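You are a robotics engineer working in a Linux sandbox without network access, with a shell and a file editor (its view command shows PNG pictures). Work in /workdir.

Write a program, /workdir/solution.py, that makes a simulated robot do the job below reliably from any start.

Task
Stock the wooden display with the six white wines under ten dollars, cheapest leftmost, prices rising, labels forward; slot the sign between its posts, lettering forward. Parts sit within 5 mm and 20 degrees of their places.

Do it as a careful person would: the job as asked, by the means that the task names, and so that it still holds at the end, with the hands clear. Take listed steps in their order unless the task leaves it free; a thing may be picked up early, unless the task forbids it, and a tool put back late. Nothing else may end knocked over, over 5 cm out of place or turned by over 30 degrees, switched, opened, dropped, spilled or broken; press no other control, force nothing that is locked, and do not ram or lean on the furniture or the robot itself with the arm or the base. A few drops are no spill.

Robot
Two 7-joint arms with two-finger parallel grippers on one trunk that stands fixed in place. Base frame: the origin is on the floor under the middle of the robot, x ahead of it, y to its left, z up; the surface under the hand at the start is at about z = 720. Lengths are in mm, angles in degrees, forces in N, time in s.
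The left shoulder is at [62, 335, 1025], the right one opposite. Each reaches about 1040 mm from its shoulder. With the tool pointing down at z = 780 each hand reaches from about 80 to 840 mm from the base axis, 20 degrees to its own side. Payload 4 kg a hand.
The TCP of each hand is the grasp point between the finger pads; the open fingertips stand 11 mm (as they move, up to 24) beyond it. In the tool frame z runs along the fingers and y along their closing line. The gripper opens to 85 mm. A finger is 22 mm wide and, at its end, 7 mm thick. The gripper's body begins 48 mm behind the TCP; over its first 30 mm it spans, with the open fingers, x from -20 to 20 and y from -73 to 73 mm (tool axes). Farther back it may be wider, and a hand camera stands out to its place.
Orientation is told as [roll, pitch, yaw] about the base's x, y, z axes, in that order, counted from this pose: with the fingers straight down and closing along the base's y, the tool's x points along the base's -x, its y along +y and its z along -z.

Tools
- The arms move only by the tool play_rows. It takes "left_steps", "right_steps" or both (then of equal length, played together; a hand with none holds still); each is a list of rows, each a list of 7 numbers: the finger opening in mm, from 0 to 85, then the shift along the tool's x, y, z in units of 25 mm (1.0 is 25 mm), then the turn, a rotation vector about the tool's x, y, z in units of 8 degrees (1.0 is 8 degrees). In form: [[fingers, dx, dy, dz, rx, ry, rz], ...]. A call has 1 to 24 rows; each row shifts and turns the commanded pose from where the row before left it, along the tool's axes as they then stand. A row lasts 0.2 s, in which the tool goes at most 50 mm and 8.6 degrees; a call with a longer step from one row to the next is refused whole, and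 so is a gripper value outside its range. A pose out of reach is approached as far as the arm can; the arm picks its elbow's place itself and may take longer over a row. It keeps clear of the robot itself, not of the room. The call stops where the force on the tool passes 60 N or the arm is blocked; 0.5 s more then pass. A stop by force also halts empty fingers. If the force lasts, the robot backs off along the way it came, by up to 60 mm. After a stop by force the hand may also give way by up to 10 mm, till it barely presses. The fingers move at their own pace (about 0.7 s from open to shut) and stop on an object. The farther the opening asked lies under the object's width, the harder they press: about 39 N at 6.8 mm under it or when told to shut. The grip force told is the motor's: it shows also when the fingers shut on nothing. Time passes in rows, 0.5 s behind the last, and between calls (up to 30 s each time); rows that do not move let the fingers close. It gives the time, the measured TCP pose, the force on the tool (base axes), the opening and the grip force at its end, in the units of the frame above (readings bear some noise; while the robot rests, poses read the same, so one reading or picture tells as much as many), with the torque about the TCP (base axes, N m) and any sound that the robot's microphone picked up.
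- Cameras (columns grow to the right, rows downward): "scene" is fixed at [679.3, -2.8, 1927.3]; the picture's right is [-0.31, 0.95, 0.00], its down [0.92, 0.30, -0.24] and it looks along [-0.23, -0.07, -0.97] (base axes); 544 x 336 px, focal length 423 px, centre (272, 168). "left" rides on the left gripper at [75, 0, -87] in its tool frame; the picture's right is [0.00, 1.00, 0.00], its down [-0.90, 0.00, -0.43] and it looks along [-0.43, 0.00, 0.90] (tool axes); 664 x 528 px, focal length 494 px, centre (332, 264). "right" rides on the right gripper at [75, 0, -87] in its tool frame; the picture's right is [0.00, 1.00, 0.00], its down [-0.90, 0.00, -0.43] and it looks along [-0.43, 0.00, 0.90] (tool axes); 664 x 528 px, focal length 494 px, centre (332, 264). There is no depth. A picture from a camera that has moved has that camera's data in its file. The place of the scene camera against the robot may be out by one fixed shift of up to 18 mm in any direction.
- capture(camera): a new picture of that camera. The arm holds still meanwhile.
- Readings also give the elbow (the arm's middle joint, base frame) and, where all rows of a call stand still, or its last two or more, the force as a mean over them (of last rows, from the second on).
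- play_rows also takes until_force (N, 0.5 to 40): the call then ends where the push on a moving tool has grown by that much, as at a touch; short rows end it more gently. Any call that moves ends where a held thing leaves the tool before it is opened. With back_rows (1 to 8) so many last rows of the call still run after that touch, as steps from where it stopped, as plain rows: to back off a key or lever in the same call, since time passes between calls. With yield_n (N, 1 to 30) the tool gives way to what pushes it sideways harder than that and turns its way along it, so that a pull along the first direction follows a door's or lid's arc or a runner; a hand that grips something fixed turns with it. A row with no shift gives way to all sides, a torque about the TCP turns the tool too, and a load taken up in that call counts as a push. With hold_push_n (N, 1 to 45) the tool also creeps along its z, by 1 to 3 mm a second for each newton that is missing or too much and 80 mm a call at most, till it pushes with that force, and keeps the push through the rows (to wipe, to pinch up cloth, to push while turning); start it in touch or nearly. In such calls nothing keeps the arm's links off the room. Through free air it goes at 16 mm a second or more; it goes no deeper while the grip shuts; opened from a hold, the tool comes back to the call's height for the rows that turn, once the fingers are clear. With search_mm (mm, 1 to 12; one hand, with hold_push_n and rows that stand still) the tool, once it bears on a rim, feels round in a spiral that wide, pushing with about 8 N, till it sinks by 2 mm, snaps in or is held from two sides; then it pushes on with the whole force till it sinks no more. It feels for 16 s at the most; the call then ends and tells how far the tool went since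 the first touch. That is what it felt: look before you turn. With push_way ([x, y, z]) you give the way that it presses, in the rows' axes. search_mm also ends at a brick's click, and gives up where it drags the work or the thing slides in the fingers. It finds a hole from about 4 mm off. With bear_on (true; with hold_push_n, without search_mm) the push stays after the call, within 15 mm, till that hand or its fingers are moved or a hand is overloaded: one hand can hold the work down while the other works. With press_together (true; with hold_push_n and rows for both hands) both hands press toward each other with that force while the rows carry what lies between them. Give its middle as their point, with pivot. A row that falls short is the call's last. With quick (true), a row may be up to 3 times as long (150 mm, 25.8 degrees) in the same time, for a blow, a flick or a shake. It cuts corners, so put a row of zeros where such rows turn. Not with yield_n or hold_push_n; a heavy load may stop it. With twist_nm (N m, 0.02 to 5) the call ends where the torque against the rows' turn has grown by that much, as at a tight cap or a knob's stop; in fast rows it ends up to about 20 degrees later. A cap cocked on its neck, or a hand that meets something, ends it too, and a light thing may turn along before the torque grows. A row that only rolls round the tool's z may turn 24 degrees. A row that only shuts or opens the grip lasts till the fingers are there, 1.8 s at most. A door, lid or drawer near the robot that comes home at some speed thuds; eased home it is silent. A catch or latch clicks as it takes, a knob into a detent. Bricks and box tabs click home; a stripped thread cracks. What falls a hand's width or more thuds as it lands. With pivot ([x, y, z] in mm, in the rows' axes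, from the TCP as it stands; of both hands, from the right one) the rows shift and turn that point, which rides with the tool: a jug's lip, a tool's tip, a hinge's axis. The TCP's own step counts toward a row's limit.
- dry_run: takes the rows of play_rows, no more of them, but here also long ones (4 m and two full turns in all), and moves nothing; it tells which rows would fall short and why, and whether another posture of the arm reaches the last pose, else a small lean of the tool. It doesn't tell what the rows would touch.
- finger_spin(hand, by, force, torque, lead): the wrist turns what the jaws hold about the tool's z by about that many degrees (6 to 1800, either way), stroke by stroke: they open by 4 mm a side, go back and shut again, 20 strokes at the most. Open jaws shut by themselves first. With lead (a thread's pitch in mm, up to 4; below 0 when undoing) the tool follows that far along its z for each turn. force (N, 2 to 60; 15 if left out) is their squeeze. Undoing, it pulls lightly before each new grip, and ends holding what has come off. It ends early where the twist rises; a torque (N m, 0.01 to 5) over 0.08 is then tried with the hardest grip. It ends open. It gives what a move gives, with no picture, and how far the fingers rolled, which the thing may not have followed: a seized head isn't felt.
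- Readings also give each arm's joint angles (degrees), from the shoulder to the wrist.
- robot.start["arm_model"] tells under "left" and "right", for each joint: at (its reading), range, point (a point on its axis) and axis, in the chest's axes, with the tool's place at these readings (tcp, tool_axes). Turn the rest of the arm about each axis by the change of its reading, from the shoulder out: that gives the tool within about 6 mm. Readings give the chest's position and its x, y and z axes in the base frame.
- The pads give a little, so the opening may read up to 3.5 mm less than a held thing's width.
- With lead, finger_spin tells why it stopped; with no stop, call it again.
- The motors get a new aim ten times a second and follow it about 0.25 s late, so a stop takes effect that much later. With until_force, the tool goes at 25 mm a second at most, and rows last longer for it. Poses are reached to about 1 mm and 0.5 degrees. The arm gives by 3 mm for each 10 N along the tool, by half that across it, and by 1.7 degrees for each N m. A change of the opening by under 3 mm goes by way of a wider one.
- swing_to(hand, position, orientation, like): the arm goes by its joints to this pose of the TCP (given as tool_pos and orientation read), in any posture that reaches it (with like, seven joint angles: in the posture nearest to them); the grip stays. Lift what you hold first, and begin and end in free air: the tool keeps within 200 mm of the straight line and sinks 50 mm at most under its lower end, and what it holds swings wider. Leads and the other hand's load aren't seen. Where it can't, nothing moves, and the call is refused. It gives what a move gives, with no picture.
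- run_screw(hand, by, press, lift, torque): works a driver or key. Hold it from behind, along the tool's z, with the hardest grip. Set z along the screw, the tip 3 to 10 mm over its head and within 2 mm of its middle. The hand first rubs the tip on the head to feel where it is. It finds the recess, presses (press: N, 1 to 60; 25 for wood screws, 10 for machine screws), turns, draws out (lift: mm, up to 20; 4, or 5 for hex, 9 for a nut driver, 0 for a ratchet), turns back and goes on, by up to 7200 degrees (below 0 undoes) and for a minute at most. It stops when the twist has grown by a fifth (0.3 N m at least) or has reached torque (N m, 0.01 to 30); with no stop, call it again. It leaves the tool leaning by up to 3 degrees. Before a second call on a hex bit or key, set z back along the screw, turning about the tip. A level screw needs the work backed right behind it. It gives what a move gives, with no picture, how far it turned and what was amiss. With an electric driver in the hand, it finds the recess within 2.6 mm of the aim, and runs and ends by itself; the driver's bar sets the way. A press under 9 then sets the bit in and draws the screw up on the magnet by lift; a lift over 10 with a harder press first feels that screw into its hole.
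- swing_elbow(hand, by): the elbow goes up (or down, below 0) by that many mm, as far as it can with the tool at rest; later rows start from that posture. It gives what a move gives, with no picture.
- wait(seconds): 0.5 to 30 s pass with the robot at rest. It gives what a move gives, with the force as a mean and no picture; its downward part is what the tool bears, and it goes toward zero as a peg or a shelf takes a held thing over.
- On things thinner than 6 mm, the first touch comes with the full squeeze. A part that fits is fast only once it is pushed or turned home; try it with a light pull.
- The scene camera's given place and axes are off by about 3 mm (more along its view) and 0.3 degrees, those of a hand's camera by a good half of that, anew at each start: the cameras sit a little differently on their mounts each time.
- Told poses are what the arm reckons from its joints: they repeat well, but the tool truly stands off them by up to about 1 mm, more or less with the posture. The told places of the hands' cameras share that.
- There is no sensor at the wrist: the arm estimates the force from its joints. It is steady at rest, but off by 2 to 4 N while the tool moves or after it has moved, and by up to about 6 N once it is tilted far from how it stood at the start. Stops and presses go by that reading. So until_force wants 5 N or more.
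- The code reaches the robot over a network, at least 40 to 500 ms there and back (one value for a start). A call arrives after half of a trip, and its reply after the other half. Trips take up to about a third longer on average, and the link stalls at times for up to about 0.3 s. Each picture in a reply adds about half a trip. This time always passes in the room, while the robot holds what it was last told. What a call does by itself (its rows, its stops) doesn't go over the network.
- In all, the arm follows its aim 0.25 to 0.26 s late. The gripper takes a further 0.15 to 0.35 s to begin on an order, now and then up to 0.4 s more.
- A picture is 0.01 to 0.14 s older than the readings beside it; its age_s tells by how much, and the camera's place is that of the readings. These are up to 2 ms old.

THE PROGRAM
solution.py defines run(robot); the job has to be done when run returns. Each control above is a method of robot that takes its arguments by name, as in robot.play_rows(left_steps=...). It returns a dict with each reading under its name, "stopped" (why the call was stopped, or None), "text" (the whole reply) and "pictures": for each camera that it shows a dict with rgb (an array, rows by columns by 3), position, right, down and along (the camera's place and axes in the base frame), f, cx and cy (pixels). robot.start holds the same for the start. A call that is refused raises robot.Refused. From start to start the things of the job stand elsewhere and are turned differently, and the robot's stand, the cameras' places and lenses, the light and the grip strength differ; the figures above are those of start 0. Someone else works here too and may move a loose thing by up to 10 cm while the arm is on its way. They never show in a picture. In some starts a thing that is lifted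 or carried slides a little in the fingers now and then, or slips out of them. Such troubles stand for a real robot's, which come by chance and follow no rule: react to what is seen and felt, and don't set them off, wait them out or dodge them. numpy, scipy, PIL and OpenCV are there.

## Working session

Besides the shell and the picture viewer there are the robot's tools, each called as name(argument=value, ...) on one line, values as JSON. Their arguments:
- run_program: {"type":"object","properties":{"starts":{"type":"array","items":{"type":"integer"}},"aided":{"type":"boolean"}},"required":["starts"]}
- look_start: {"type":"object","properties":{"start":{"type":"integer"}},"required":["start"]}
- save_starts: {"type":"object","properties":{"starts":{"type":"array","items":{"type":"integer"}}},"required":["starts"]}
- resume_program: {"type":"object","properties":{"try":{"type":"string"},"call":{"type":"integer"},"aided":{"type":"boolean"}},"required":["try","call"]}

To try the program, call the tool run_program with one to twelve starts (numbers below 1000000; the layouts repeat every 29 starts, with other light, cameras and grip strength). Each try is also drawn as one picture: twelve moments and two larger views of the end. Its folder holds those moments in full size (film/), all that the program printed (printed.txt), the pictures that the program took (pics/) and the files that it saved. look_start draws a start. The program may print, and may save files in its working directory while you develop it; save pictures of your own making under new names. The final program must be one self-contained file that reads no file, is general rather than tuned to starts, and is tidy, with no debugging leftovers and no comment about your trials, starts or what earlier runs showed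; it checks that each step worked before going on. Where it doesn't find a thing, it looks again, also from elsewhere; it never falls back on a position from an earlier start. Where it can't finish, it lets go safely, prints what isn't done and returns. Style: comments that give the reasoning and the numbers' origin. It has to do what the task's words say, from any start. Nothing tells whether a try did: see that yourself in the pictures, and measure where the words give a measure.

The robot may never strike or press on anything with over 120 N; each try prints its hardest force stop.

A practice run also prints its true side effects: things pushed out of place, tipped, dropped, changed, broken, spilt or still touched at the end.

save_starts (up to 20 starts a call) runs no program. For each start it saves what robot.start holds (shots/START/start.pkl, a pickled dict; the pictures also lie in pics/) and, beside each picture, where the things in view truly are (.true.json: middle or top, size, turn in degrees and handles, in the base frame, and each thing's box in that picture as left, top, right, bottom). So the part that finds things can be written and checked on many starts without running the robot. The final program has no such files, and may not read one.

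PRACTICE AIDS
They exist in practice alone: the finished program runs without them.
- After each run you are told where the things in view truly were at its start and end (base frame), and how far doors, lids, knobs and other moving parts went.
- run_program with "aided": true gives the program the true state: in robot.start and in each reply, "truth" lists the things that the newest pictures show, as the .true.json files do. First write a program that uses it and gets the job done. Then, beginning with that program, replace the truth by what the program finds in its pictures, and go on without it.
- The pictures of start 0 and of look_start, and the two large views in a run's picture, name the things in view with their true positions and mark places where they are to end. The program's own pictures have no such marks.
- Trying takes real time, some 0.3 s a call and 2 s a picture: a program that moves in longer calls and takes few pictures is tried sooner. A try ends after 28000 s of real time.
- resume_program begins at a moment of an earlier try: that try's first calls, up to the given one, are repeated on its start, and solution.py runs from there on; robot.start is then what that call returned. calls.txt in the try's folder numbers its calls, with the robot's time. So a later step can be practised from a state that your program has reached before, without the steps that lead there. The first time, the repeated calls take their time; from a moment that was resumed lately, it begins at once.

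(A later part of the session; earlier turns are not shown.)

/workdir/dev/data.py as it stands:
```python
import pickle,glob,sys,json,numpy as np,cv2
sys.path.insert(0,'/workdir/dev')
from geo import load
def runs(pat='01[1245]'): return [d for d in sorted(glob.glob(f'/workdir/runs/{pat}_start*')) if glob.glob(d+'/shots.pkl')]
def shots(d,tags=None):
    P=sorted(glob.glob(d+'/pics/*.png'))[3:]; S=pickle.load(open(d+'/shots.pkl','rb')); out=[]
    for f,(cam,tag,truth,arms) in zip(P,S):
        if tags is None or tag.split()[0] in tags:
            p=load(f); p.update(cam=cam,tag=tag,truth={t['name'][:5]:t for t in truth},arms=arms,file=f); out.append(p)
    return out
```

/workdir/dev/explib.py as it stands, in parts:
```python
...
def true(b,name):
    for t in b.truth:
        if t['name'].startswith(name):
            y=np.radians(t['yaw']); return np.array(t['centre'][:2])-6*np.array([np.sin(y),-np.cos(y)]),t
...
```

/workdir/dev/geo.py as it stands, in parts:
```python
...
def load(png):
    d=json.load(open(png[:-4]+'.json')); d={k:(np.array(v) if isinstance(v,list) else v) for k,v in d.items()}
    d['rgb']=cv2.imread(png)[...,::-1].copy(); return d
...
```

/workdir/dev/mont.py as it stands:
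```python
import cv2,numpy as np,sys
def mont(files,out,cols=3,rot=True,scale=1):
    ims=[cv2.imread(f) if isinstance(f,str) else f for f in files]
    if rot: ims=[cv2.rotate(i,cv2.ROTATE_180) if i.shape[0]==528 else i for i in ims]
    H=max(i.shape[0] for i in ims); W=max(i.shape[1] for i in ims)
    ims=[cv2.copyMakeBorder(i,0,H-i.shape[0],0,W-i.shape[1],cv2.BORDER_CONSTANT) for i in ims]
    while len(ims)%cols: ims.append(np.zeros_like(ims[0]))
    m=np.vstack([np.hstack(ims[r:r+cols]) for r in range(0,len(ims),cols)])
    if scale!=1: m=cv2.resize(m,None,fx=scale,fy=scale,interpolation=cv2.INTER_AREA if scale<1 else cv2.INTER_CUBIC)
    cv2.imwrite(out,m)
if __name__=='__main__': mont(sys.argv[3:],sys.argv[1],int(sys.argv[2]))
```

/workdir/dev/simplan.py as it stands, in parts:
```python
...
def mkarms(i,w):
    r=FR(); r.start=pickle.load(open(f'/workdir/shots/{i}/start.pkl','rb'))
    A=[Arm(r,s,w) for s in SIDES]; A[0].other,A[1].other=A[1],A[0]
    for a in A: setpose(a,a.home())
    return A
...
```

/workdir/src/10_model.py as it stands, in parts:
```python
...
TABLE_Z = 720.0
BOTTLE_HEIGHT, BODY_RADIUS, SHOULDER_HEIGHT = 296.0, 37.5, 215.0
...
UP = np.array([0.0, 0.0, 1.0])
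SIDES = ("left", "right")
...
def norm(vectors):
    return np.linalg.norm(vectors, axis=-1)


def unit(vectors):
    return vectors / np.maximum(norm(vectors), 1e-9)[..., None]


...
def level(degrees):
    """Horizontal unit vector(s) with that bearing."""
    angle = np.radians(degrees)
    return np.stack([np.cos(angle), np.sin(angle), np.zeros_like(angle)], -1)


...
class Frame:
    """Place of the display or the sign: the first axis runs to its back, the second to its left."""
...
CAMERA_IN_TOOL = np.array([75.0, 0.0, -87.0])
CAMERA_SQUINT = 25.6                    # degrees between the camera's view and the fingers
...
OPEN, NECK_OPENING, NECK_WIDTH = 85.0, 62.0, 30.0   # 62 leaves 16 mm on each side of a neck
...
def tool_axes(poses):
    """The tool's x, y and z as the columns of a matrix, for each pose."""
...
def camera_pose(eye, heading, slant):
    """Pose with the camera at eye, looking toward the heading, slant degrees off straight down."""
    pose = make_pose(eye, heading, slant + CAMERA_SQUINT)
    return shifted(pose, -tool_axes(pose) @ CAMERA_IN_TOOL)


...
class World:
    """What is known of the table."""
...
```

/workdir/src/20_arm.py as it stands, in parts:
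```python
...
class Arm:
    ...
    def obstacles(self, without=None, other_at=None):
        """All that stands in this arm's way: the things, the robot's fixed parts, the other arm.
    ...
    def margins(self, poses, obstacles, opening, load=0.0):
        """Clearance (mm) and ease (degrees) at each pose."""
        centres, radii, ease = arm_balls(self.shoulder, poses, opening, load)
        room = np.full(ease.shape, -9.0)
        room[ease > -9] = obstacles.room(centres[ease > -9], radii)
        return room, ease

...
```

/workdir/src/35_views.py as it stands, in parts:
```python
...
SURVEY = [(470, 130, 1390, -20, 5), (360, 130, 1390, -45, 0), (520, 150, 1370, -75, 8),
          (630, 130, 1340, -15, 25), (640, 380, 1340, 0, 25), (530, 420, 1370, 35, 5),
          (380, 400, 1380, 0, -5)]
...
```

View /workdir/tmp/a.png

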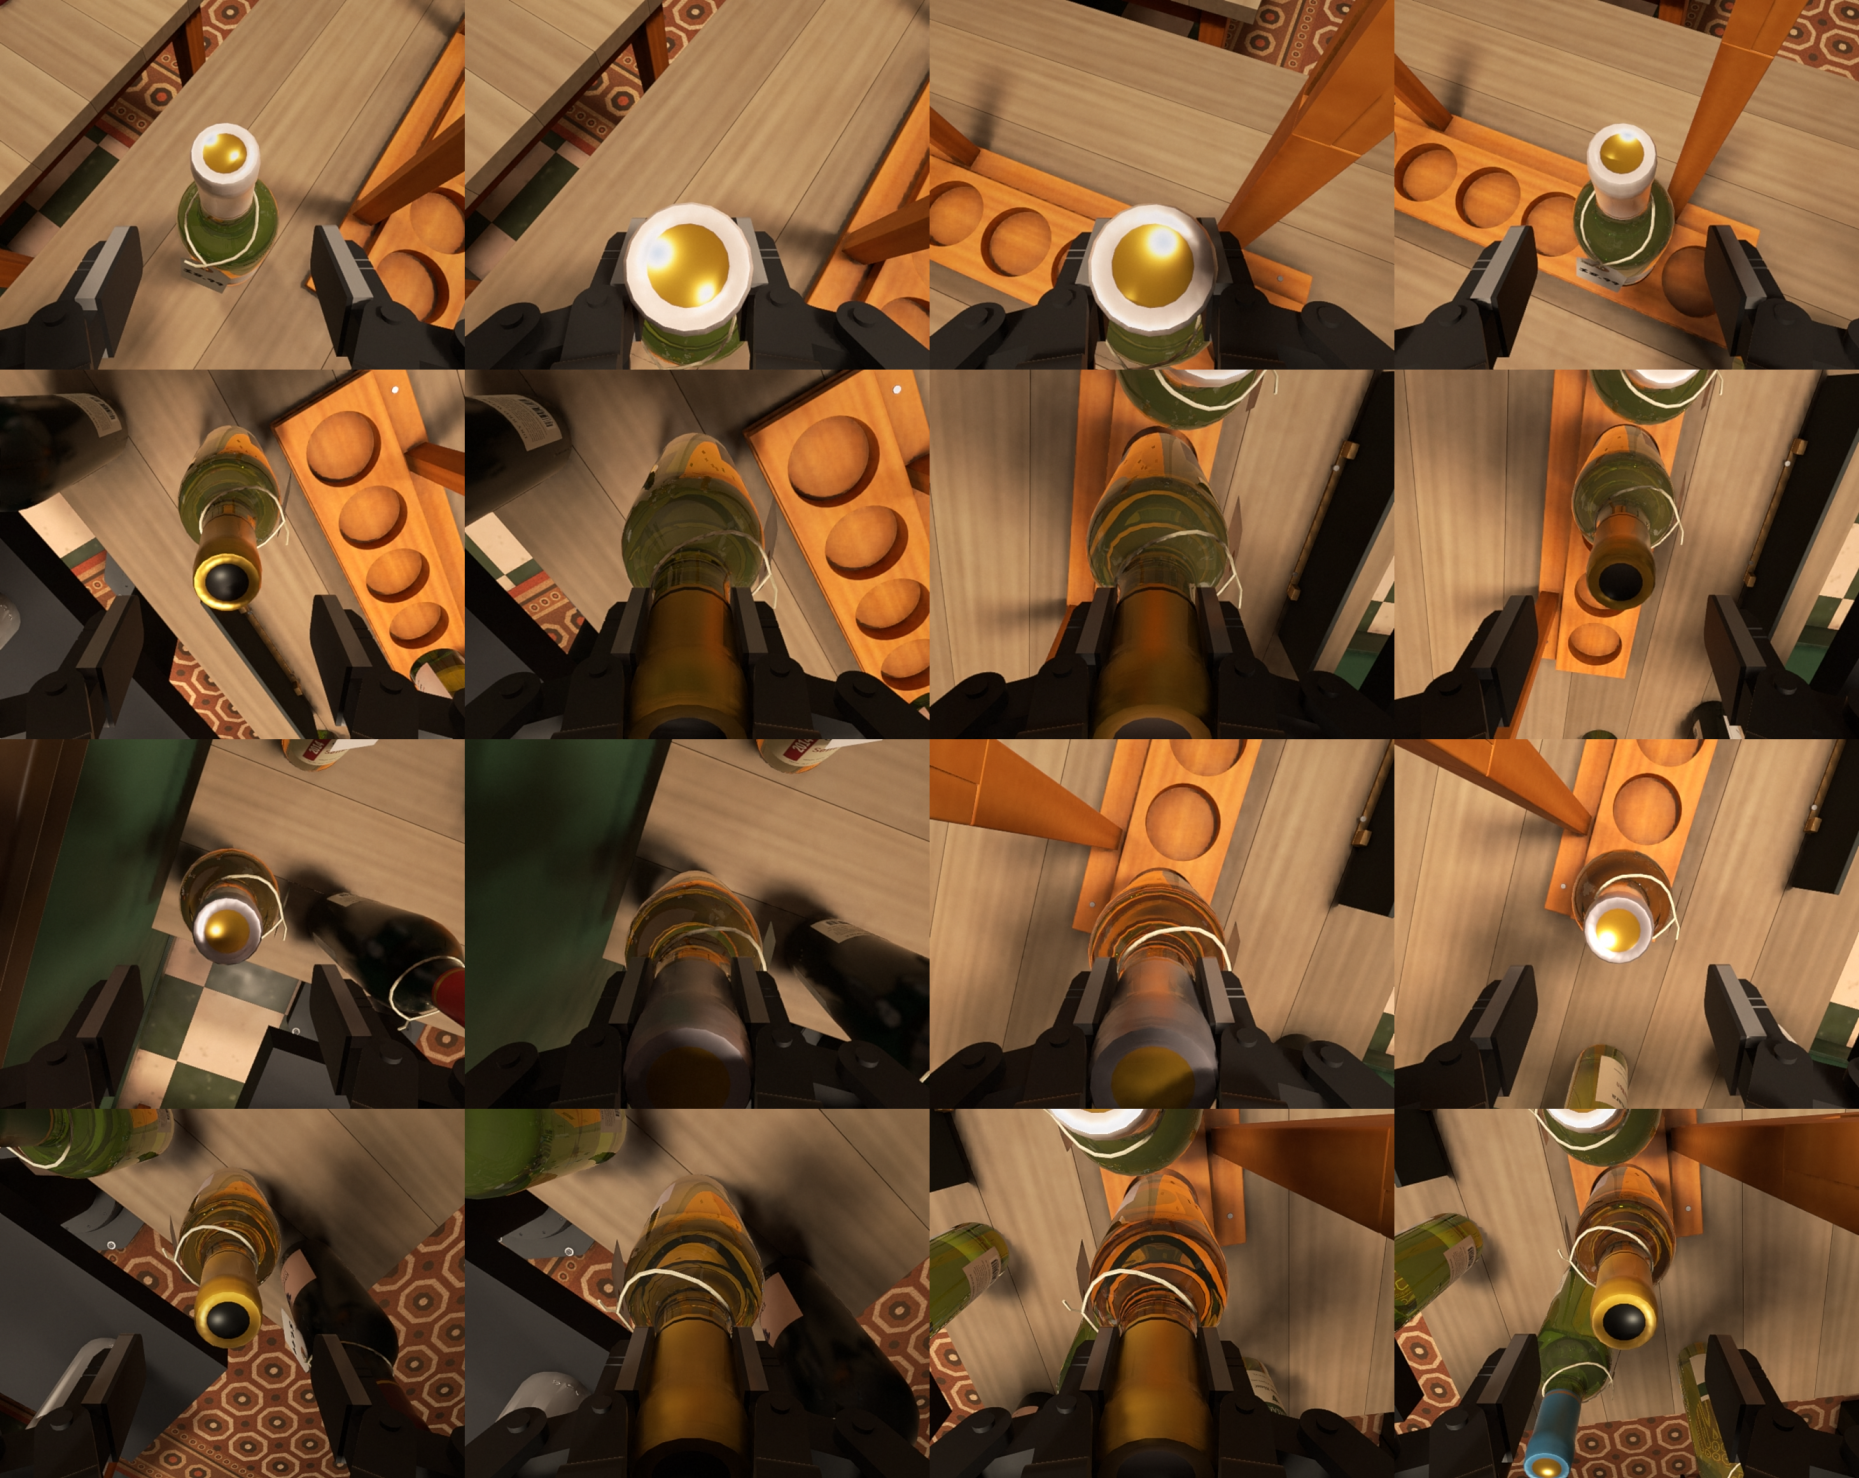

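View /workdir/tmp/b.png

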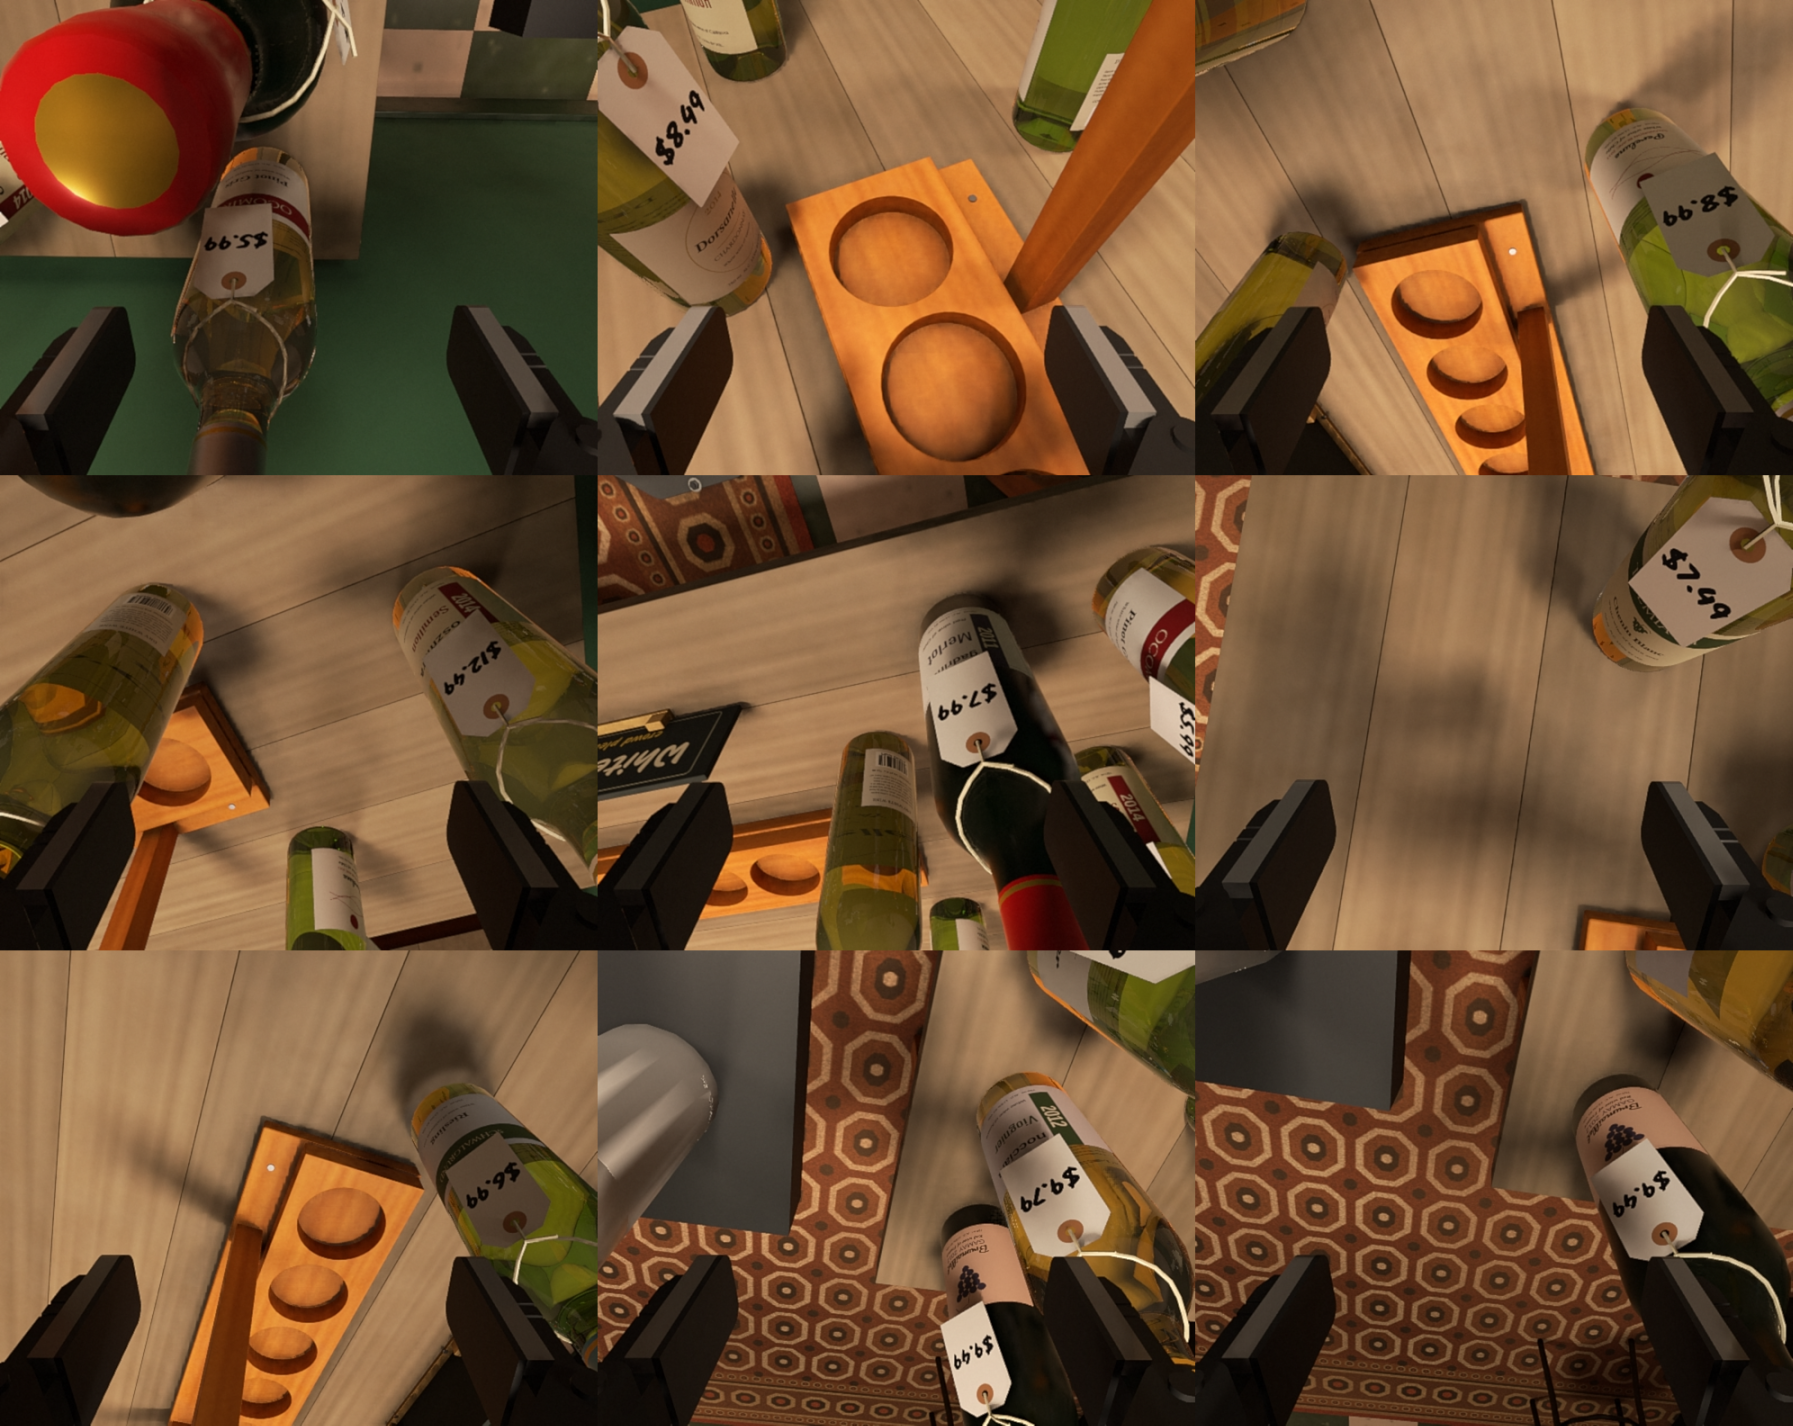

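```bash
cd /workdir; grep -h "dev \[" runs/01[2456]_*/log.txt | python3 -c "
import sys,re,numpy as np
for l in sys.stdin:
    d=np.array(re.search(r'dev \[(.*?)\]',l).group(1).split(),float)
    if np.linalg.norm(d)>3: print(l.strip()[:170])
"; cat runs/015_start35/log.txt | tail -12 | cut -c1-260; cat runs/015_start14/log.txt | grep -n -B3 -A3 "lift.*-4" | cut -c1-200
```

```text
carried t 440.9 gap 29.7 Fz -11.1 el 294 dev [-1.2 -3.3 -5.8] dyaw 1 tilt 1 z [764.0, 1062.0]
carried t 482.9 gap 29.2 Fz -11.1 el 62 dev [ 1.3 -0.2 -5.6] dyaw 1 tilt 1 z [766.0, 1063.0]
carried t 140.9 gap 0.0 Fz -0.1 el 52 [23. 26.] dev [ -4.6 -93.4 -60.2] dyaw -15 tilt 0 z [720.0, 1016.0] stopped in row 7 (right hand): the held thing left the tool; the
carried t 220.6 gap 29.1 Fz -10.5 el 12 [-10.  -5.] dev [ 0.   1.1 -7. ] dyaw -3 tilt 0 z [770.0, 1066.0]
carried t 335.0 gap 29.6 Fz -11.1 el 31 [ 26. -14.] dev [ 1.2  0.7 -5.1] dyaw 3 tilt 0 z [770.0, 1066.0]
carried t 201.5 gap 29.2 Fz -12.2 el 29 [37. 16.] dev [-47.9  15.1 -18.8] dyaw -7 tilt 18 z [750.0, 1062.0]
grip t 215.4 gap 0.0 Fz -1.2 el 16 [30.  8.] dev [-0.   0.4  5. ] dyaw 0 tilt 21 z [717.0, 1029.0]
carried t 312.8 gap 28.9 Fz -11.9 el 42 [ 31. -20.] dev [ 2.4  0.9 -1.9] dyaw -0 tilt 0 z [773.0, 1069.0]
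carried t 388.6 gap 29.2 Fz -16.2 el 48 [68. 21.] dev [1.9 2.  6.2] dyaw -0 tilt 0 z [776.0, 1073.0]
carried t 293.0 gap 29.3 Fz -11.9 el 2 [37.  2.] dev [ 1.1 -1.  -6.7] dyaw -6 tilt 0 z [770.0, 1067.0]
right_ft_force: [-0.2, 1.0, -1.0]
right_mean force: [-0.24, 0.86, -1.08]
right_torque: [-0.02, 0.09, 0.07]
right_finger_gap: 0.0
right_gripper_force: 33.6
right_joint angles: [30.0, 29.9, 8.4, 78.3, -4.4, 72.1, -21.2]
right_elbow: [245.0, -229.1, 1389.0]
chest position: [-0.1, 0.1, 1024.8]
chest axes: [[1.0, 0.0, 0.0], [0.0, 1.0, 0.0], [0.0, 0.0, 1.0]]
!! CHANGED chard [ 522. -114.  720.] 174 -> [ 522. -114.  720.] 174 21 [717.0, 1029.0] shot 45
!! CHANGED chard [ 522. -114.  720.] 174 -> [ 522. -114.  720.] 174 21 [717.0, 1029.0] shot 46
!! CHANGED chard [ 522. -114.  720.] 174 -> [ 522. -114.  720.] 174 21 [717.0, 1029.0] shot 47
1-viogn right [ 680. -312.  983.    0.   15.    0.] -> [ 525.  -60. 1039.   78.   15.    0.]
2-   grip t 137.1 gap 29.6 Fz 0.1 el 65 [18. 29.] dev [0. 0. 0.] dyaw 0 tilt 0 z [720.0, 1016.0] 
3:   lift t 139.0 gap 29.6 Fz -4.5 el 61 [17. 30.]  
4-   carried t 140.9 gap 0.0 Fz -0.1 el 52 [23. 26.] dev [ -4.6 -93.4 -60.2] dyaw -15 tilt 0 z [720.0, 1016.0] stopped in row 7 (right hand): the held thing left the tool; the commanded pose is now th
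5-time_s: 140.9
6-left_tool_pos: [450.1, 533.0, 1249.7]
```

```bash
cd /workdir; cat > src/40_see.py <<'E'


# ---------------------------------------------------------------------------------------------
# Pictures
# ---------------------------------------------------------------------------------------------

DISC_RADIUS = 9.25                      # every cap has a gold or black disc of this size on top
CAP_Z = TABLE_Z + BOTTLE_HEIGHT


class Picture:
    """A hand camera's picture. Its mount is shared with the camera's other pictures."""

    def __init__(self, data, mount, opening):
        self.rgb = np.asarray(data["rgb"], np.uint8)
        self.told_eye = np.array(data["position"], float)
        self.told_axes = np.array([data["right"], data["down"], data["along"]], float).T
        self.focal, self.centre = data["f"], np.array([data["cx"], data["cy"]]) - 0.5
        self.mount, self.opening = mount, opening

    @property
    def eye(self):
        return self.told_eye + self.told_axes @ self.mount[:3]

    @property
    def axes(self):
        return self.told_axes @ Rotation.from_rotvec(self.mount[3:6], degrees=True).as_matrix()

    def pixels(self, points):
        local = (points - self.eye) @ self.axes
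        return self.centre + self.focal * local[..., :2] / np.maximum(local[..., 2:], 1.0)

    def on_level(self, pixels, height):
        """Where the rays of these pixels meet a level plane (far off, if they don't)."""
        rays = (pixels - self.centre) / self.focal @ self.axes[:, :2].T + self.axes[:, 2]
        return self.eye + rays * (height - self.eye[2]) / np.minimum(rays[..., 2:], -0.05)

    def shows(self, points, margin=2):
        """Inside the picture and off the fingers, which fill its lower corners."""
        u, v = np.moveaxis(self.pixels(points), -1, 0)
        rows, columns = self.rgb.shape[:2]
        inside = (u > margin) & (u < columns - 1 - margin) & (v > margin) & (v < rows - 1 - margin)
        return inside & ((v < 325 - margin) | (abs(u - self.centre[0]) < 1.9 * self.opening - margin))

    def sample(self, image, points):
        """Values of an image of the picture's size at the places where these points show."""
        pixels = self.pixels(points).astype(np.float32)
        flat = np.resize(pixels, (pixels.size // 2048 + 1, 1024, 2))    # OpenCV wants short rows
        values = cv2.remap(image, flat, None, cv2.INTER_LINEAR, borderMode=cv2.BORDER_REPLICATE)
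        values = values.reshape(-1, *image.shape[2:])[:pixels.size // 2]
        return values.reshape(*pixels.shape[:-1], *image.shape[2:])

    def tones(self, points):
        """Logarithms of the colours: their differences are the same in any light."""
        return self.sample(np.log(self.rgb + np.float32(20)), points)


def find_circles(picture, height, radius, least):
    """(centre, score) of level circles of that radius at that height, the clearest first.

    The picture is redrawn as seen from straight above. The score is how well the colour edges
    run along the circle, whichever side is the brighter: 1 if they do all round.
    """
    rows, columns = picture.rgb.shape[:2]
    corners = picture.on_level(np.array([[0, 0], [columns, 0], [0, rows], [columns, rows]]), height)
    cell = radius / 10
    low = np.maximum(corners.min(0), picture.eye - 900)
    high = np.minimum(corners.max(0), picture.eye + 900)
    x, y = np.meshgrid(np.arange(low[0], high[0], cell), np.arange(low[1], high[1], cell))
    points = np.dstack([x, y, np.full_like(x, height)])
    tones = cv2.GaussianBlur(picture.tones(points), None, 0.7)
    tones -= 0.5 * tones.mean(-1, keepdims=True)        # glints and shadows count half
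    slope = np.gradient(tones, axis=1) + 1j * np.gradient(tones, axis=0)
    doubled = (slope ** 2).sum(-1) / ((abs(slope) ** 2).sum(-1) + 0.02 ** 2) * picture.shows(points)
    offsets = np.arange(-11, 12) + 1j * np.arange(-11, 12)[:, None]
    weights = np.maximum(1 - abs(abs(offsets) - 10), 0)
    kernel = weights * np.exp(2j * np.angle(offsets)) / weights.sum()
    score = sum(cv2.filter2D(np.float32(part(doubled)), -1, np.float32(part(kernel)))
                for part in (np.real, np.imag))
    peaks = (score == ndimage.maximum_filter(score, 15)) & (score > least)
    return sorted(zip(points[peaks], score[peaks]), key=lambda found: -found[1])


def fit_circle(picture, centre, radius):
    """Fits a level circle to the edges near it: its centre, its radius, the share of it found."""
    spokes = level(np.arange(0.0, 360.0, 6.0))
    reach = np.linspace(0.75, 1.25, 41)
    for _ in range(2):
        points = centre + radius * reach[:, None, None] * spokes
        tones = picture.tones(points)
        tones -= 0.5 * tones.mean(-1, keepdims=True)
        steepness = norm(ndimage.gaussian_filter1d(tones, 2, axis=0, order=1))
        steepness *= np.exp(-((reach[:, None] - 1) / 0.25) ** 2)
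        weights = np.maximum(steepness / (steepness.max(0) + 1e-9) - 0.8, 0) + 1e-9
        found = radius * (reach @ weights) / weights.sum(0)
        terms = np.column_stack([spokes[:, :2], np.ones(len(spokes))])
        shown = picture.shows(points[20])
        fit = np.array([0, 0, radius])
        for tolerance in (0.2, 0.1, 0.05, 0.04, 0.03):
            trust = shown / (1 + ((found - terms @ fit) / (tolerance * radius)) ** 2)
            fit = np.linalg.lstsq(terms * trust[:, None], found * trust, rcond=None)[0]
        centre = centre + [*fit[:2], 0]
    return centre, fit[2], np.mean(shown & (abs(found - terms @ fit) < 0.05 * radius))
E
cat > dev/vis.py <<'E'
import sys,glob,time,pickle; sys.path.insert(0,'/workdir/dev')
import data
for f in sorted(glob.glob('/workdir/src/[1-4]*.py')): exec(compile(open(f).read(),f,'exec'),globals())
np.set_printoptions(suppress=True,linewidth=170,precision=2)
def axis(t): return np.array([*t['centre'][:2],t['foot_top_z'][0]])-6*level(t['yaw']-90.)
def pics(d,tags,mounts=None):
    mounts=mounts or {s:np.zeros(6) for s in SIDES}; out=[]
    for s in data.shots(d,tags):
        if s['cam']=='scene': continue
        p=Picture(s,mounts[s['cam']],s['arms'][s['cam']][1]); p.s=s; out.append(p)
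    return out
def truth0(d):
    T={}
    for s in data.shots(d,['start','survey','home','tag']):
        for n,t in s['truth'].items(): T.setdefault(n,t)
    return T
E
cat > tmp/t1.py <<'E'
import sys; sys.path.insert(0,'dev')
from vis import *
R=[];t0=time.time();n=0
for d in data.runs():
    T=truth0(d); tops={k:axis(t)+296*UP for k,t in T.items() if k!='chalk'}
    seen={k:0 for k in tops}; vis={k:0 for k in tops}
    for p in pics(d,['survey']):
        n+=1
        for k,t in tops.items(): vis[k]+=bool(p.shows(t,12))
        for c,s in find_circles(p,CAP_Z,DISC_RADIUS,0.4):
            c2,r,sh=fit_circle(p,c,DISC_RADIUS)
            k=min(tops,key=lambda k:norm(tops[k]-c2)); e=norm(tops[k]-c2)
            R.append((e<6,s,r,sh,e,bool(p.shows(c2,12))))
            if e<6 and s>.55 and sh>.6: seen[k]+=1
    print(d[-11:],' '.join(f'{k} {seen[k]}/{vis[k]}' for k in sorted(tops)))
print((time.time()-t0)/n)
R=np.array(R,float); pickle.dump(R,open('tmp/R.pkl','wb'))
for g in (1,0):
    X=R[(R[:,0]==g)&(R[:,5]==1)]; print(g,len(X)); print(np.percentile(X[:,1:5],[0,1,5,25,50,75,95,99,100],axis=0).T)
E
python3 tmp/t1.py
```

```text
011_start10 chard 3/3 cheni 1/1 gamay 1/1 merlo 1/1 musca 3/3 pinot 1/1 riesl 2/2 sauvi 2/2 semil 1/1 viogn 1/1
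011_start11 chard 6/6 cheni 2/2 gamay 1/1 merlo 1/1 musca 2/2 pinot 4/4 riesl 2/2 sauvi 2/2 semil 1/1 viogn 1/1
011_start16 chard 6/5 cheni 2/2 gamay 1/1 merlo 1/1 musca 2/2 pinot 2/2 riesl 2/2 sauvi 2/2 semil 1/1 viogn 2/1
/011_start5 chard 4/5 cheni 1/1 merlo 3/3 musca 2/2 pinot 1/1 riesl 2/2 sauvi 5/5 semil 1/1 viogn 2/2
/011_start6 chard 5/4 cheni 4/3 merlo 1/1 musca 2/2 pinot 1/1 riesl 2/2 sauvi 3/3 semil 1/1 viogn 2/2
/011_start7 chard 6/4 cheni 2/2 gamay 1/1 merlo 1/1 musca 1/1 pinot 1/1 riesl 1/1 sauvi 3/3 semil 2/2 viogn 2/2
012_start16 chard 6/5 cheni 2/2 gamay 1/1 merlo 1/1 musca 2/2 pinot 2/2 riesl 2/2 sauvi 2/2 semil 1/1 viogn 2/1
/014_start5 chard 4/5 cheni 1/1 gamay 1/1 merlo 3/3 musca 1/2 pinot 1/1 riesl 2/2 sauvi 5/5 semil 1/1 viogn 2/2
015_start11 chard 6/5 cheni 2/2 gamay 1/1 merlo 1/1 musca 2/3 pinot 4/4 riesl 2/2 sauvi 2/2 semil 1/1 viogn 1/1
015_start14 chard 2/2 cheni 1/1 gamay 1/1 merlo 1/1 musca 1/1 pinot 1/0 riesl 2/2 sauvi 3/3 semil 2/2 viogn 1/1
015_start17 chard 5/5 cheni 1/1 gamay 1/1 merlo 1/1 musca 2/2 pinot 1/1 riesl 2/2 sauvi 2/1 semil 1/1 viogn 1/1
015_start35 chard 5/4 cheni 3/3 gamay 1/1 merlo 1/1 musca 2/2 pinot 1/1 riesl 2/2 sauvi 3/3 semil 2/1 viogn 2/2
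015_start39 chard 3/3 cheni 1/1 gamay 1/1 merlo 1/1 musca 3/3 pinot 1/1 riesl 2/2 sauvi 2/2 semil 1/1 viogn 1/1
015_start42 chard 6/6 cheni 1/1 gamay 1/1 merlo 1/1 musca 1/1 pinot 1/1 riesl 2/2 sauvi 2/2 semil 2/2 viogn 1/1
015_start48 chard 6/6 cheni 2/2 gamay 1/1 merlo 1/1 musca 3/2 pinot 1/1 riesl 1/1 sauvi 3/2 semil 1/1 viogn 1/1
/015_start7 chard 5/4 cheni 2/2 gamay 1/1 merlo 1/1 musca 1/1 pinot 1/1 riesl 1/1 sauvi 3/3 semil 2/2 viogn 2/2
0.2231737013374056
1 299
[[ 0.51  0.6   0.72  0.83  0.9   0.95  0.99  0.99  0.99]
 [ 8.69  8.76  8.84  9.01  9.19  9.34  9.84  9.95 10.04]
 [ 0.52  0.73  0.83  0.9   0.97  1.    1.    1.    1.  ]
 [ 0.09  0.16  0.39  1.15  1.79  2.77  4.16  4.56  5.5 ]]
0 7910
[[  0.4    0.4    0.4    0.42   0.45   0.67   0.85   0.9    0.94]
 [  8.21   8.66   8.87   9.09   9.29   9.54   9.98  10.19  10.77]
 [  0.2    0.32   0.38   0.47   0.52   0.58   0.82   0.95   1.  ]
 [  6.67  26.75  44.77 120.21 199.25 304.07 417.36 476.25 556.89]]
```

```bash
cd /workdir; cat dev/simplan.py; cat > tmp/t2.py <<'E'
import sys; sys.path.insert(0,'dev')
from vis import *
from simplan import *
E
ls shots/0 shots/0/pics; python3 - <<'E'
import json,glob,numpy as np
for k in range(20):
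    T={}
    for f in glob.glob(f'/workdir/shots/{k}/pics/*.true.json'):
        j=json.load(open(f)); j=j if isinstance(j,list) else j.get('things',j)
        for t in j: T[t['name'][:5]]=t
    s=np.array(T['chalk']['centre'][:2])
    print(k,s,' '.join(f"{n[:3]} {t['centre'][0]-s[0]-210:.0f},{t['centre'][1]-s[1]:.0f}" for n,t in sorted(T.items()) if n!='chalk'))
E
```

```text
import sys,pickle,json,time,glob
src=''.join(open(f'/workdir/src/{n}').read() for n in ['10_model.py','20_arm.py','30_plan.py','35_views.py'])
exec(src)
ORDER=['pinot','riesl','cheni','chard','sauvi','viogn']
def truth_world(i):
    T={}
    for c in ['scene','left','right']:
        for t in json.load(open(f'/workdir/shots/{i}/pics/000_{c}.true.json'))['things']: T[t['name'][:5]]=t
    s=np.array(T['chalk']['centre'][:2])
    for n,(x,y,yaw) in {'merlo':(-26,378,-76),'musca':(-26,-248,-114),'gamay':(-25,-506,-130),'semil':(165,487,-60)}.items():
        T.setdefault(n,{'centre':[s[0]+x,s[1]+y,868],'yaw':yaw})
    w=World(); w.names={}
    for n,t in T.items():
        if n=='chalk': continue
        b=Bottle(np.array([*t['centre'][:2],720.])-6*level(t['yaw']-90.),wrap(t['yaw']-90.)); w.bottles.append(b); w.names[n]=b
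    w.sign=Frame(np.array([*s,726.]),0.); w.display=Frame(np.array([s[0]+210,s[1],0.]),0.); w.note_table()
    return w
class FR: pass
def setpose(a,p): a.reply={a.side+'_tool_pos':p[:3],a.side+'_orientation':Rotation.from_matrix(tool_axes(p)@FINGERS_DOWN).as_euler('xyz',True)}
def mkarms(i,w):
    r=FR(); r.start=pickle.load(open(f'/workdir/shots/{i}/start.pkl','rb'))
    A=[Arm(r,s,w) for s in SIDES]; A[0].other,A[1].other=A[1],A[0]
    for a in A: setpose(a,a.home())
    return A
if __name__=='__main__':
  for i in map(int,sys.argv[1:]):
    w=truth_world(i); A=mkarms(i,w); t0=time.time(); log=[]
    todo={w.names[n]:k for k,n in enumerate(ORDER)}
    for it in range(14):
        if not todo: break
        M={b:Mover(w,A,b) for b in todo}
        P=[(M[b].plan_from_here(w.pocket(k),180.),b) for b,k in todo.items()]
        P=[p for p in P if p[0]]
        if P: m,b=min(P,key=lambda p:p[0].cost-600*(w.display.local(p[1].foot)[0]>60)); k=todo.pop(b); tag='D'
        else:
            for b,k in todo.items():
                m=M[b].plan_by_rest_spot(w.pocket(k),180.)
                if m: break
            tag='S'
            if not m: log.append('FAIL'); break
        ok=m.arm.way_to(backed_off(m.grip,APPROACH),85) is not None
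        log.append(f"{tag}{k}{m.arm.side[0]} t{m.grip[4]:.0f} {m.grip[3]:.0f}>{m.carry[-1,3]:.0f} c{m.cost:.0f}{'' if ok else ' NOWAY'}")
        b.foot=m.goal; b.facing=m.facing
    print(i,'%.0fs'%(time.time()-t0),' | '.join(log))
shots/0:
pics
start.pkl

shots/0/pics:
000_left.json
000_left.png
000_left.true.json
000_right.json
000_right.png
000_right.true.json
000_scene.json
000_scene.png
000_scene.true.json
0 [365.  15.] cha -258,260 che -6,-508 gam -235,-506 mer -236,378 mus -236,-248 pin -81,348 rie 132,-114 sau -91,192 vio -103,-380
1 [365. -35.] cha -128,54 che -105,-419 mer -236,378 mus -236,-248 pin -175,488 rie 113,-399 sau 105,388 vio -230,-392
2 [315. -35.] cha -148,263 che 1,-524 mer -236,378 mus -236,-248 pin -185,507 rie -139,-116 sau -23,333 vio -44,-353
3 [315.  15.] cha -121,96 che 168,-307 mer -236,378 mus -236,-248 pin -119,319 rie -117,-317 sau 251,268 sem -45,487 vio -16,-478
4 [365. -35.] cha 143,356 che -8,-445 mer -236,379 mus -236,-248 pin -221,528 rie 222,-375 sau -110,188 vio -122,-364
5 [415. -85.] cha -134,21 che -1,-386 gam -235,-506 mer -236,378 mus -236,-248 pin -243,500 rie 170,-421 sau -104,238 sem -45,487 vio -129,-386
6 [365. -85.] cha -137,241 che 171,-152 mer -236,378 mus -236,-248 pin -163,493 rie -94,-136 sau 161,361 vio 64,-358
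7 [315. -35.] cha -102,79 che -83,-393 mer -236,378 mus -236,-248 pin -214,504 rie -82,-521 sau 225,317 sem -45,487 vio 126,-402
8 [315.  65.] cha -92,94 che 181,-345 mus -236,-248 pin -71,356 rie -35,-374 sau -191,236 vio -190,-391
9 [315.  65.] cha -195,485 che 51,-386 mer -236,378 pin -129,284 rie 180,-173 sau 177,183 vio -134,8
10 [365.  65.] cha -108,270 che 82,-490 mer -236,378 mus -236,-248 pin -231,517 rie -59,-337 sau 184,311 vio -234,-375
11 [365.  65.] cha -123,60 che 218,-401 mer -236,378 mus -236,-248 pin -156,232 rie -90,-405 sau 108,321 vio -232,-376
12 [365. -35.] cha -97,262 che 168,-290 mer -236,378 mus -236,-248 pin -220,494 rie -108,-114 sau 39,335 sem -45,487 vio 47,-389
13 [315. -35.] cha -127,-5 che -93,-495 mer -236,379 mus -236,-248 pin -165,487 rie 197,-322 sau 137,215 vio 31,-382
14 [315. 165.] cha -174,253 che -192,-372 mer -236,378 mus -236,-248 pin -220,507 rie 23,-348 sau 148,171 sem -45,487 vio 154,-471
15 [365. -35.] cha -98,107 che 3,-503 mer -236,379 mus -236,-248 pin -172,511 rie -15,-317 sau 116,365 sem -45,487 vio -245,-377
16 [365. -35.] cha -128,52 che 91,-406 mer -236,379 mus -236,-248 pin -12,359 rie -60,-323 sau 264,274 vio -199,-379
17 [365. -35.] cha -117,106 che -20,-454 mer -236,378 mus -236,-248 pin -224,489 rie 98,-409 sau 215,457 vio -251,-374
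18 [315.  65.] cha -143,82 che -115,-416 mer -236,378 mus -236,-248 pin -83,318 rie 56,-385 sau -132,208 vio -235,-377
19 [365.  65.] cha -139,-20 che 174,-463 mer -236,378 mus -236,-248 pin -180,513 rie 143,-243 sau -77,318 vio -19,-477
```

```bash
cd /workdir; cat > tmp/t3.py <<'E'
import sys; sys.path.insert(0,'dev')
from simplan import *
exec(open('src/40_see.py').read())
rng=np.random.default_rng(0)
N=60000
V=np.column_stack([rng.integers(25,72,N)*10,rng.integers(0,56,N)*10,rng.integers(134,156,N)*10,rng.integers(-18,19,N)*5,rng.integers(-4,7,N)*5]).astype(float)
ok=np.ones(N,bool)
for y in (-85,40,165):
    w=World(); w.display=Frame(np.array([575.,y,0]),0.); A=mkarms(0,w)
    for a in A:
        P=camera_pose(np.column_stack([V[:,0],y+V[:,1]*a.outward,V[:,2]]),V[:,3]*a.outward,V[:,4])
        i=np.flatnonzero(ok); room,ease=a.margins(P[i],a.obstacles(),OPEN); ok[i]=(room>30)&(ease>3)&(P[i,2]>1190)
V=V[ok]; print(len(V),V.min(0),V.max(0))
X,Y=np.meshgrid(np.arange(240,921,20.),np.arange(-560,561,20.)); G=np.dstack([X,Y,0*X+1016]).reshape(-1,3)
def cover(v,sg):
    P=camera_pose([v[0],v[1]*sg,v[2]],v[3]*sg,v[4]); R=tool_axes(P); s=np.radians(CAMERA_SQUINT)
    p=Picture(dict(rgb=np.zeros((528,664,3),np.uint8),position=P[:3]+R@CAMERA_IN_TOOL,right=R@[0,1,0],down=R@[-np.cos(s),0,-np.sin(s)],along=R@[-np.sin(s),0,np.cos(s)],f=480,cx=332,cy=264),np.zeros(6),85)
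    d=G-p.eye
    return p.shows(G,22)&(norm(d[:,:2])<0.9*-d[:,2])
C=np.array([cover(v,1).astype(np.int8)+cover(v,-1) for v in V])
old=sum(cover(v,1).astype(int)+cover(v,-1) for v in SURVEY); print('old',np.bincount(old)/len(G))
val=np.array([0,6,9,10,10.3]+[10.4]*30)
for K in (7,8,9):
  best=None
  for rep in range(4):
    S=list(rng.integers(0,len(V),K))
    for it in range(5*K):
        k=it%K; rest=C[S].sum(0)-C[S[k]]
        S[k]=int(np.argmax(val[rest+C].sum(1)))
    sc=val[C[S].sum(0)].mean()
    if best is None or sc>best[0]: best=(sc,list(S))
  S=best[1]; c=C[S].sum(0); print(K,best[0],(np.bincount(c)/len(G)).round(3)); print(V[S].astype(int).tolist())
  if K==8:
    for r in c.reshape(X.shape).T[::-2]: print(''.join(map(str,np.minimum(r,9))))
E
time python3 tmp/t3.py
```

```text
8754 [ 250.    0. 1340.  -90.  -20.] [ 710.  550. 1550.   85.   30.]
old [0.03909774 0.40501253 0.29373434 0.1122807  0.10626566 0.03609023
 0.0075188 ]
7 10.00170426065163 [0.    0.007 0.123 0.432 0.227 0.153 0.055 0.003]
[[520, 280, 1550, -15, 15], [330, 10, 1500, -50, 10], [530, 250, 1540, 0, 20], [380, 270, 1500, -5, 5], [400, 520, 1490, 25, 5], [500, 360, 1550, 15, 15], [360, 350, 1410, 5, -10]]
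8 10.16295739348371 [0.    0.    0.05  0.337 0.321 0.173 0.08  0.034 0.004]
[[310, 10, 1490, -50, 5], [560, 270, 1540, -5, 20], [420, 420, 1520, 5, 10], [520, 280, 1550, -15, 15], [350, 440, 1410, -10, 0], [500, 360, 1550, 15, 15], [360, 80, 1510, -55, 15], [400, 520, 1490, 25, 5]]
233333333333333333333322222323222223333333333333333333332
333333333333333333333333333444333333333333333333333333333
333333333333333333333334444444444433333333333333333333333
333333333444444444443345565545565543344444444444333333333
444444555555444444444457776666677754444444444555555444444
334444555555444444455778776787677877554444444555555444433
333444445555544445566776677767776677665544445555544444333
333333335555554555445566666666666665544555455555533333333
333333335555556554444577666666666775444455655555533333333
444433345555566655456655556666655556654556665555543334444
334444456666777555466645444444444546664555777666654444433
333444455555555445444544444444444445444544555555554444333
333344445445555555654334444444444433456555555544544443333
333344444444434345553334444444444433355543434444444443333
233334333343444333434444444444444444434333444343333433332
233333333355444333434444444444444444434333444553333333332
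233333333445332224433444334444433444334422233544333333332
222222222222222222233343333323333343332222222222222222222
9 10.265714285714287 [0.    0.    0.018 0.152 0.488 0.158 0.139 0.037 0.008]
[[480, 440, 1540, 15, 15], [500, 360, 1550, 15, 15], [360, 350, 1410, 5, -10], [330, 10, 1500, -50, 10], [520, 280, 1550, -15, 15], [340, 50, 1490, -35, 5], [410, 490, 1470, 25, 0], [530, 250, 1540, 0, 20], [400, 470, 1460, -5, 5]]
real	0m34.413s
user	0m26.311s
sys	0m8.126s
```

```bash
cd /workdir; python3 - <<'E'
import json
for k in range(0,20,2): j=json.load(open(f'/workdir/shots/{k}/pics/000_scene.json')); print([round(x) for x in j['position']],round(j['f']),end=' | ')
E
sed -i 's/rng.integers(134,156,N)/rng.integers(134,150,N)/; s/(ease>3)/(ease>5)/; s/for K in (7,8,9)/for K in (7,8)/; s/if K==8/if K/; s/np.arange(240,921,20.)/np.arange(250,901,20.)/' tmp/t3.py; python3 tmp/t3.py
```

```text
[679, -3, 1927] 423 | [468, -25, 2062] 393 | [528, -362, 2003] 269 | [482, 107, 1970] 326 | [679, -161, 1892] 282 | [808, -12, 1996] 390 | [720, -177, 1935] 255 | [644, 199, 2049] 401 | [611, -23, 1932] 266 | [486, 6, 1916] 409 | 10076 [ 250.    0. 1340.  -90.  -20.] [ 710.  550. 1490.   85.   30.]
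old [0.02658161 0.40085061 0.2913344  0.12652844 0.10473153 0.04040404
 0.00956938]
7 9.97543859649123 [0.    0.005 0.132 0.475 0.257 0.104 0.026]
[[380, 430, 1410, -15, 0], [370, 450, 1490, 15, 10], [570, 360, 1490, 10, 10], [590, 240, 1490, 5, 20], [320, 60, 1490, -45, 10], [550, 250, 1490, -5, 15], [380, 270, 1480, 0, 5]]
122333333333333333333333233343332333333333333333333333221
233333333333333333333333334444433333333333333333333333332
333333333333333333333333444444444333333333333333333333333
233333333333433333333334444444444433333333334333333333332
233334444444444443333333433444334333333344444444444433332
233333333444444444433443444444444344334444444444333333332
333333334555555555545444456666654444545555555555433333333
443333333455555554544553344444443355445455555554333333344
333344444555555565565553333444333355565565555555444443333
333344444556665555554443333444333344455555566655444443333
333344444555555666555533333444333335555666555555444443333
333334444444344444444333333444333333444444443444444433333
333334333334333333334333333444333333433333333433333433333
122222223344433333343322222222222223343333334443322222221
222222223344433334433322222222222223334433334443322222222
222222223344332223433322222222222223334322233443322222222
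122222223331222222233322222222222223332222222133322222221
8 10.15156831472621 [0.    0.    0.033 0.419 0.347 0.13  0.052 0.015 0.004]
[[370, 450, 1450, -5, 10], [370, 420, 1440, -10, 5], [590, 240, 1490, 5, 20], [350, 20, 1480, -50, 10], [370, 450, 1490, 15, 10], [320, 60, 1490, -45, 10], [570, 360, 1490, 10, 10], [630, 290, 1450, -5, 10]]
233333333333333333333333233343332333333333333333333333332
333333333333333333333333333444333333333333333333333333333
333333333333333333333333333444333333333333333333333333333
333333333333433333333333333343333333333333334333333333333
333334444444444443333334444565444433333344444444444433333
333444444444444444433555555565555555334444444444444444333
444433334555555555544344445545544443445555555555433334444
444444445566666554655554444444444455556455666665544444444
333344445566666687786765444444444567687786666665544443333
333344445556666667775544444444444445577766666655544443333
333344444444455666555443444444444344555666554444444443333
333334444445455554444334444444444433444455554544444433333
333334333445444444444544444444444445444444444544333433333
233333333455433333355444444444444444553333334554333333332
233333333455422223355444444444444444553322224554333333332
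233333333455432223333444444444444444333322234554333333332
233333333332322222233323344444443323332222223233333333332
```

```bash
cd /workdir; cat > tmp/t4.py <<'E'
import sys; sys.path.insert(0,'dev')
from vis import *
from mont import mont
import random
ims={}
W,U=np.meshgrid(np.arange(60,-45,-.6),np.arange(45,-45,-.6),indexing='ij')
for d in data.runs():
    T=truth0(d)
    for p in pics(d,['survey','home','pre','post']):
        for n,t in (T if p.s['tag'] in('survey','home') else p.s['truth']).items():
            if n=='chalk': continue
            f=axis(t); fa=t['yaw']-90.; c=f+211*UP; v=unit(p.eye-c)
            if p.shows(c,45) and v[2]>.93:
                im=p.sample(p.rgb,c+W[...,None]*level(fa)+U[...,None]*level(fa+90))
                ims.setdefault(n,[]).append((-v[2],im[...,::-1].copy()))
L=[]
for n in sorted(ims): print(n,len(ims[n])); X=[i for _,i in sorted(ims[n],key=lambda x:x[0])]; X=X[:24:2] if len(X)>=24 else (X*12)[:12]; L+=X
mont(L,'tmp/a.png',12,rot=False)
E
python3 tmp/t4.py
```

```text
chard 66
cheni 45
gamay 15
merlo 33
musca 33
pinot 48
riesl 54
sauvi 39
semil 35
viogn 56
```

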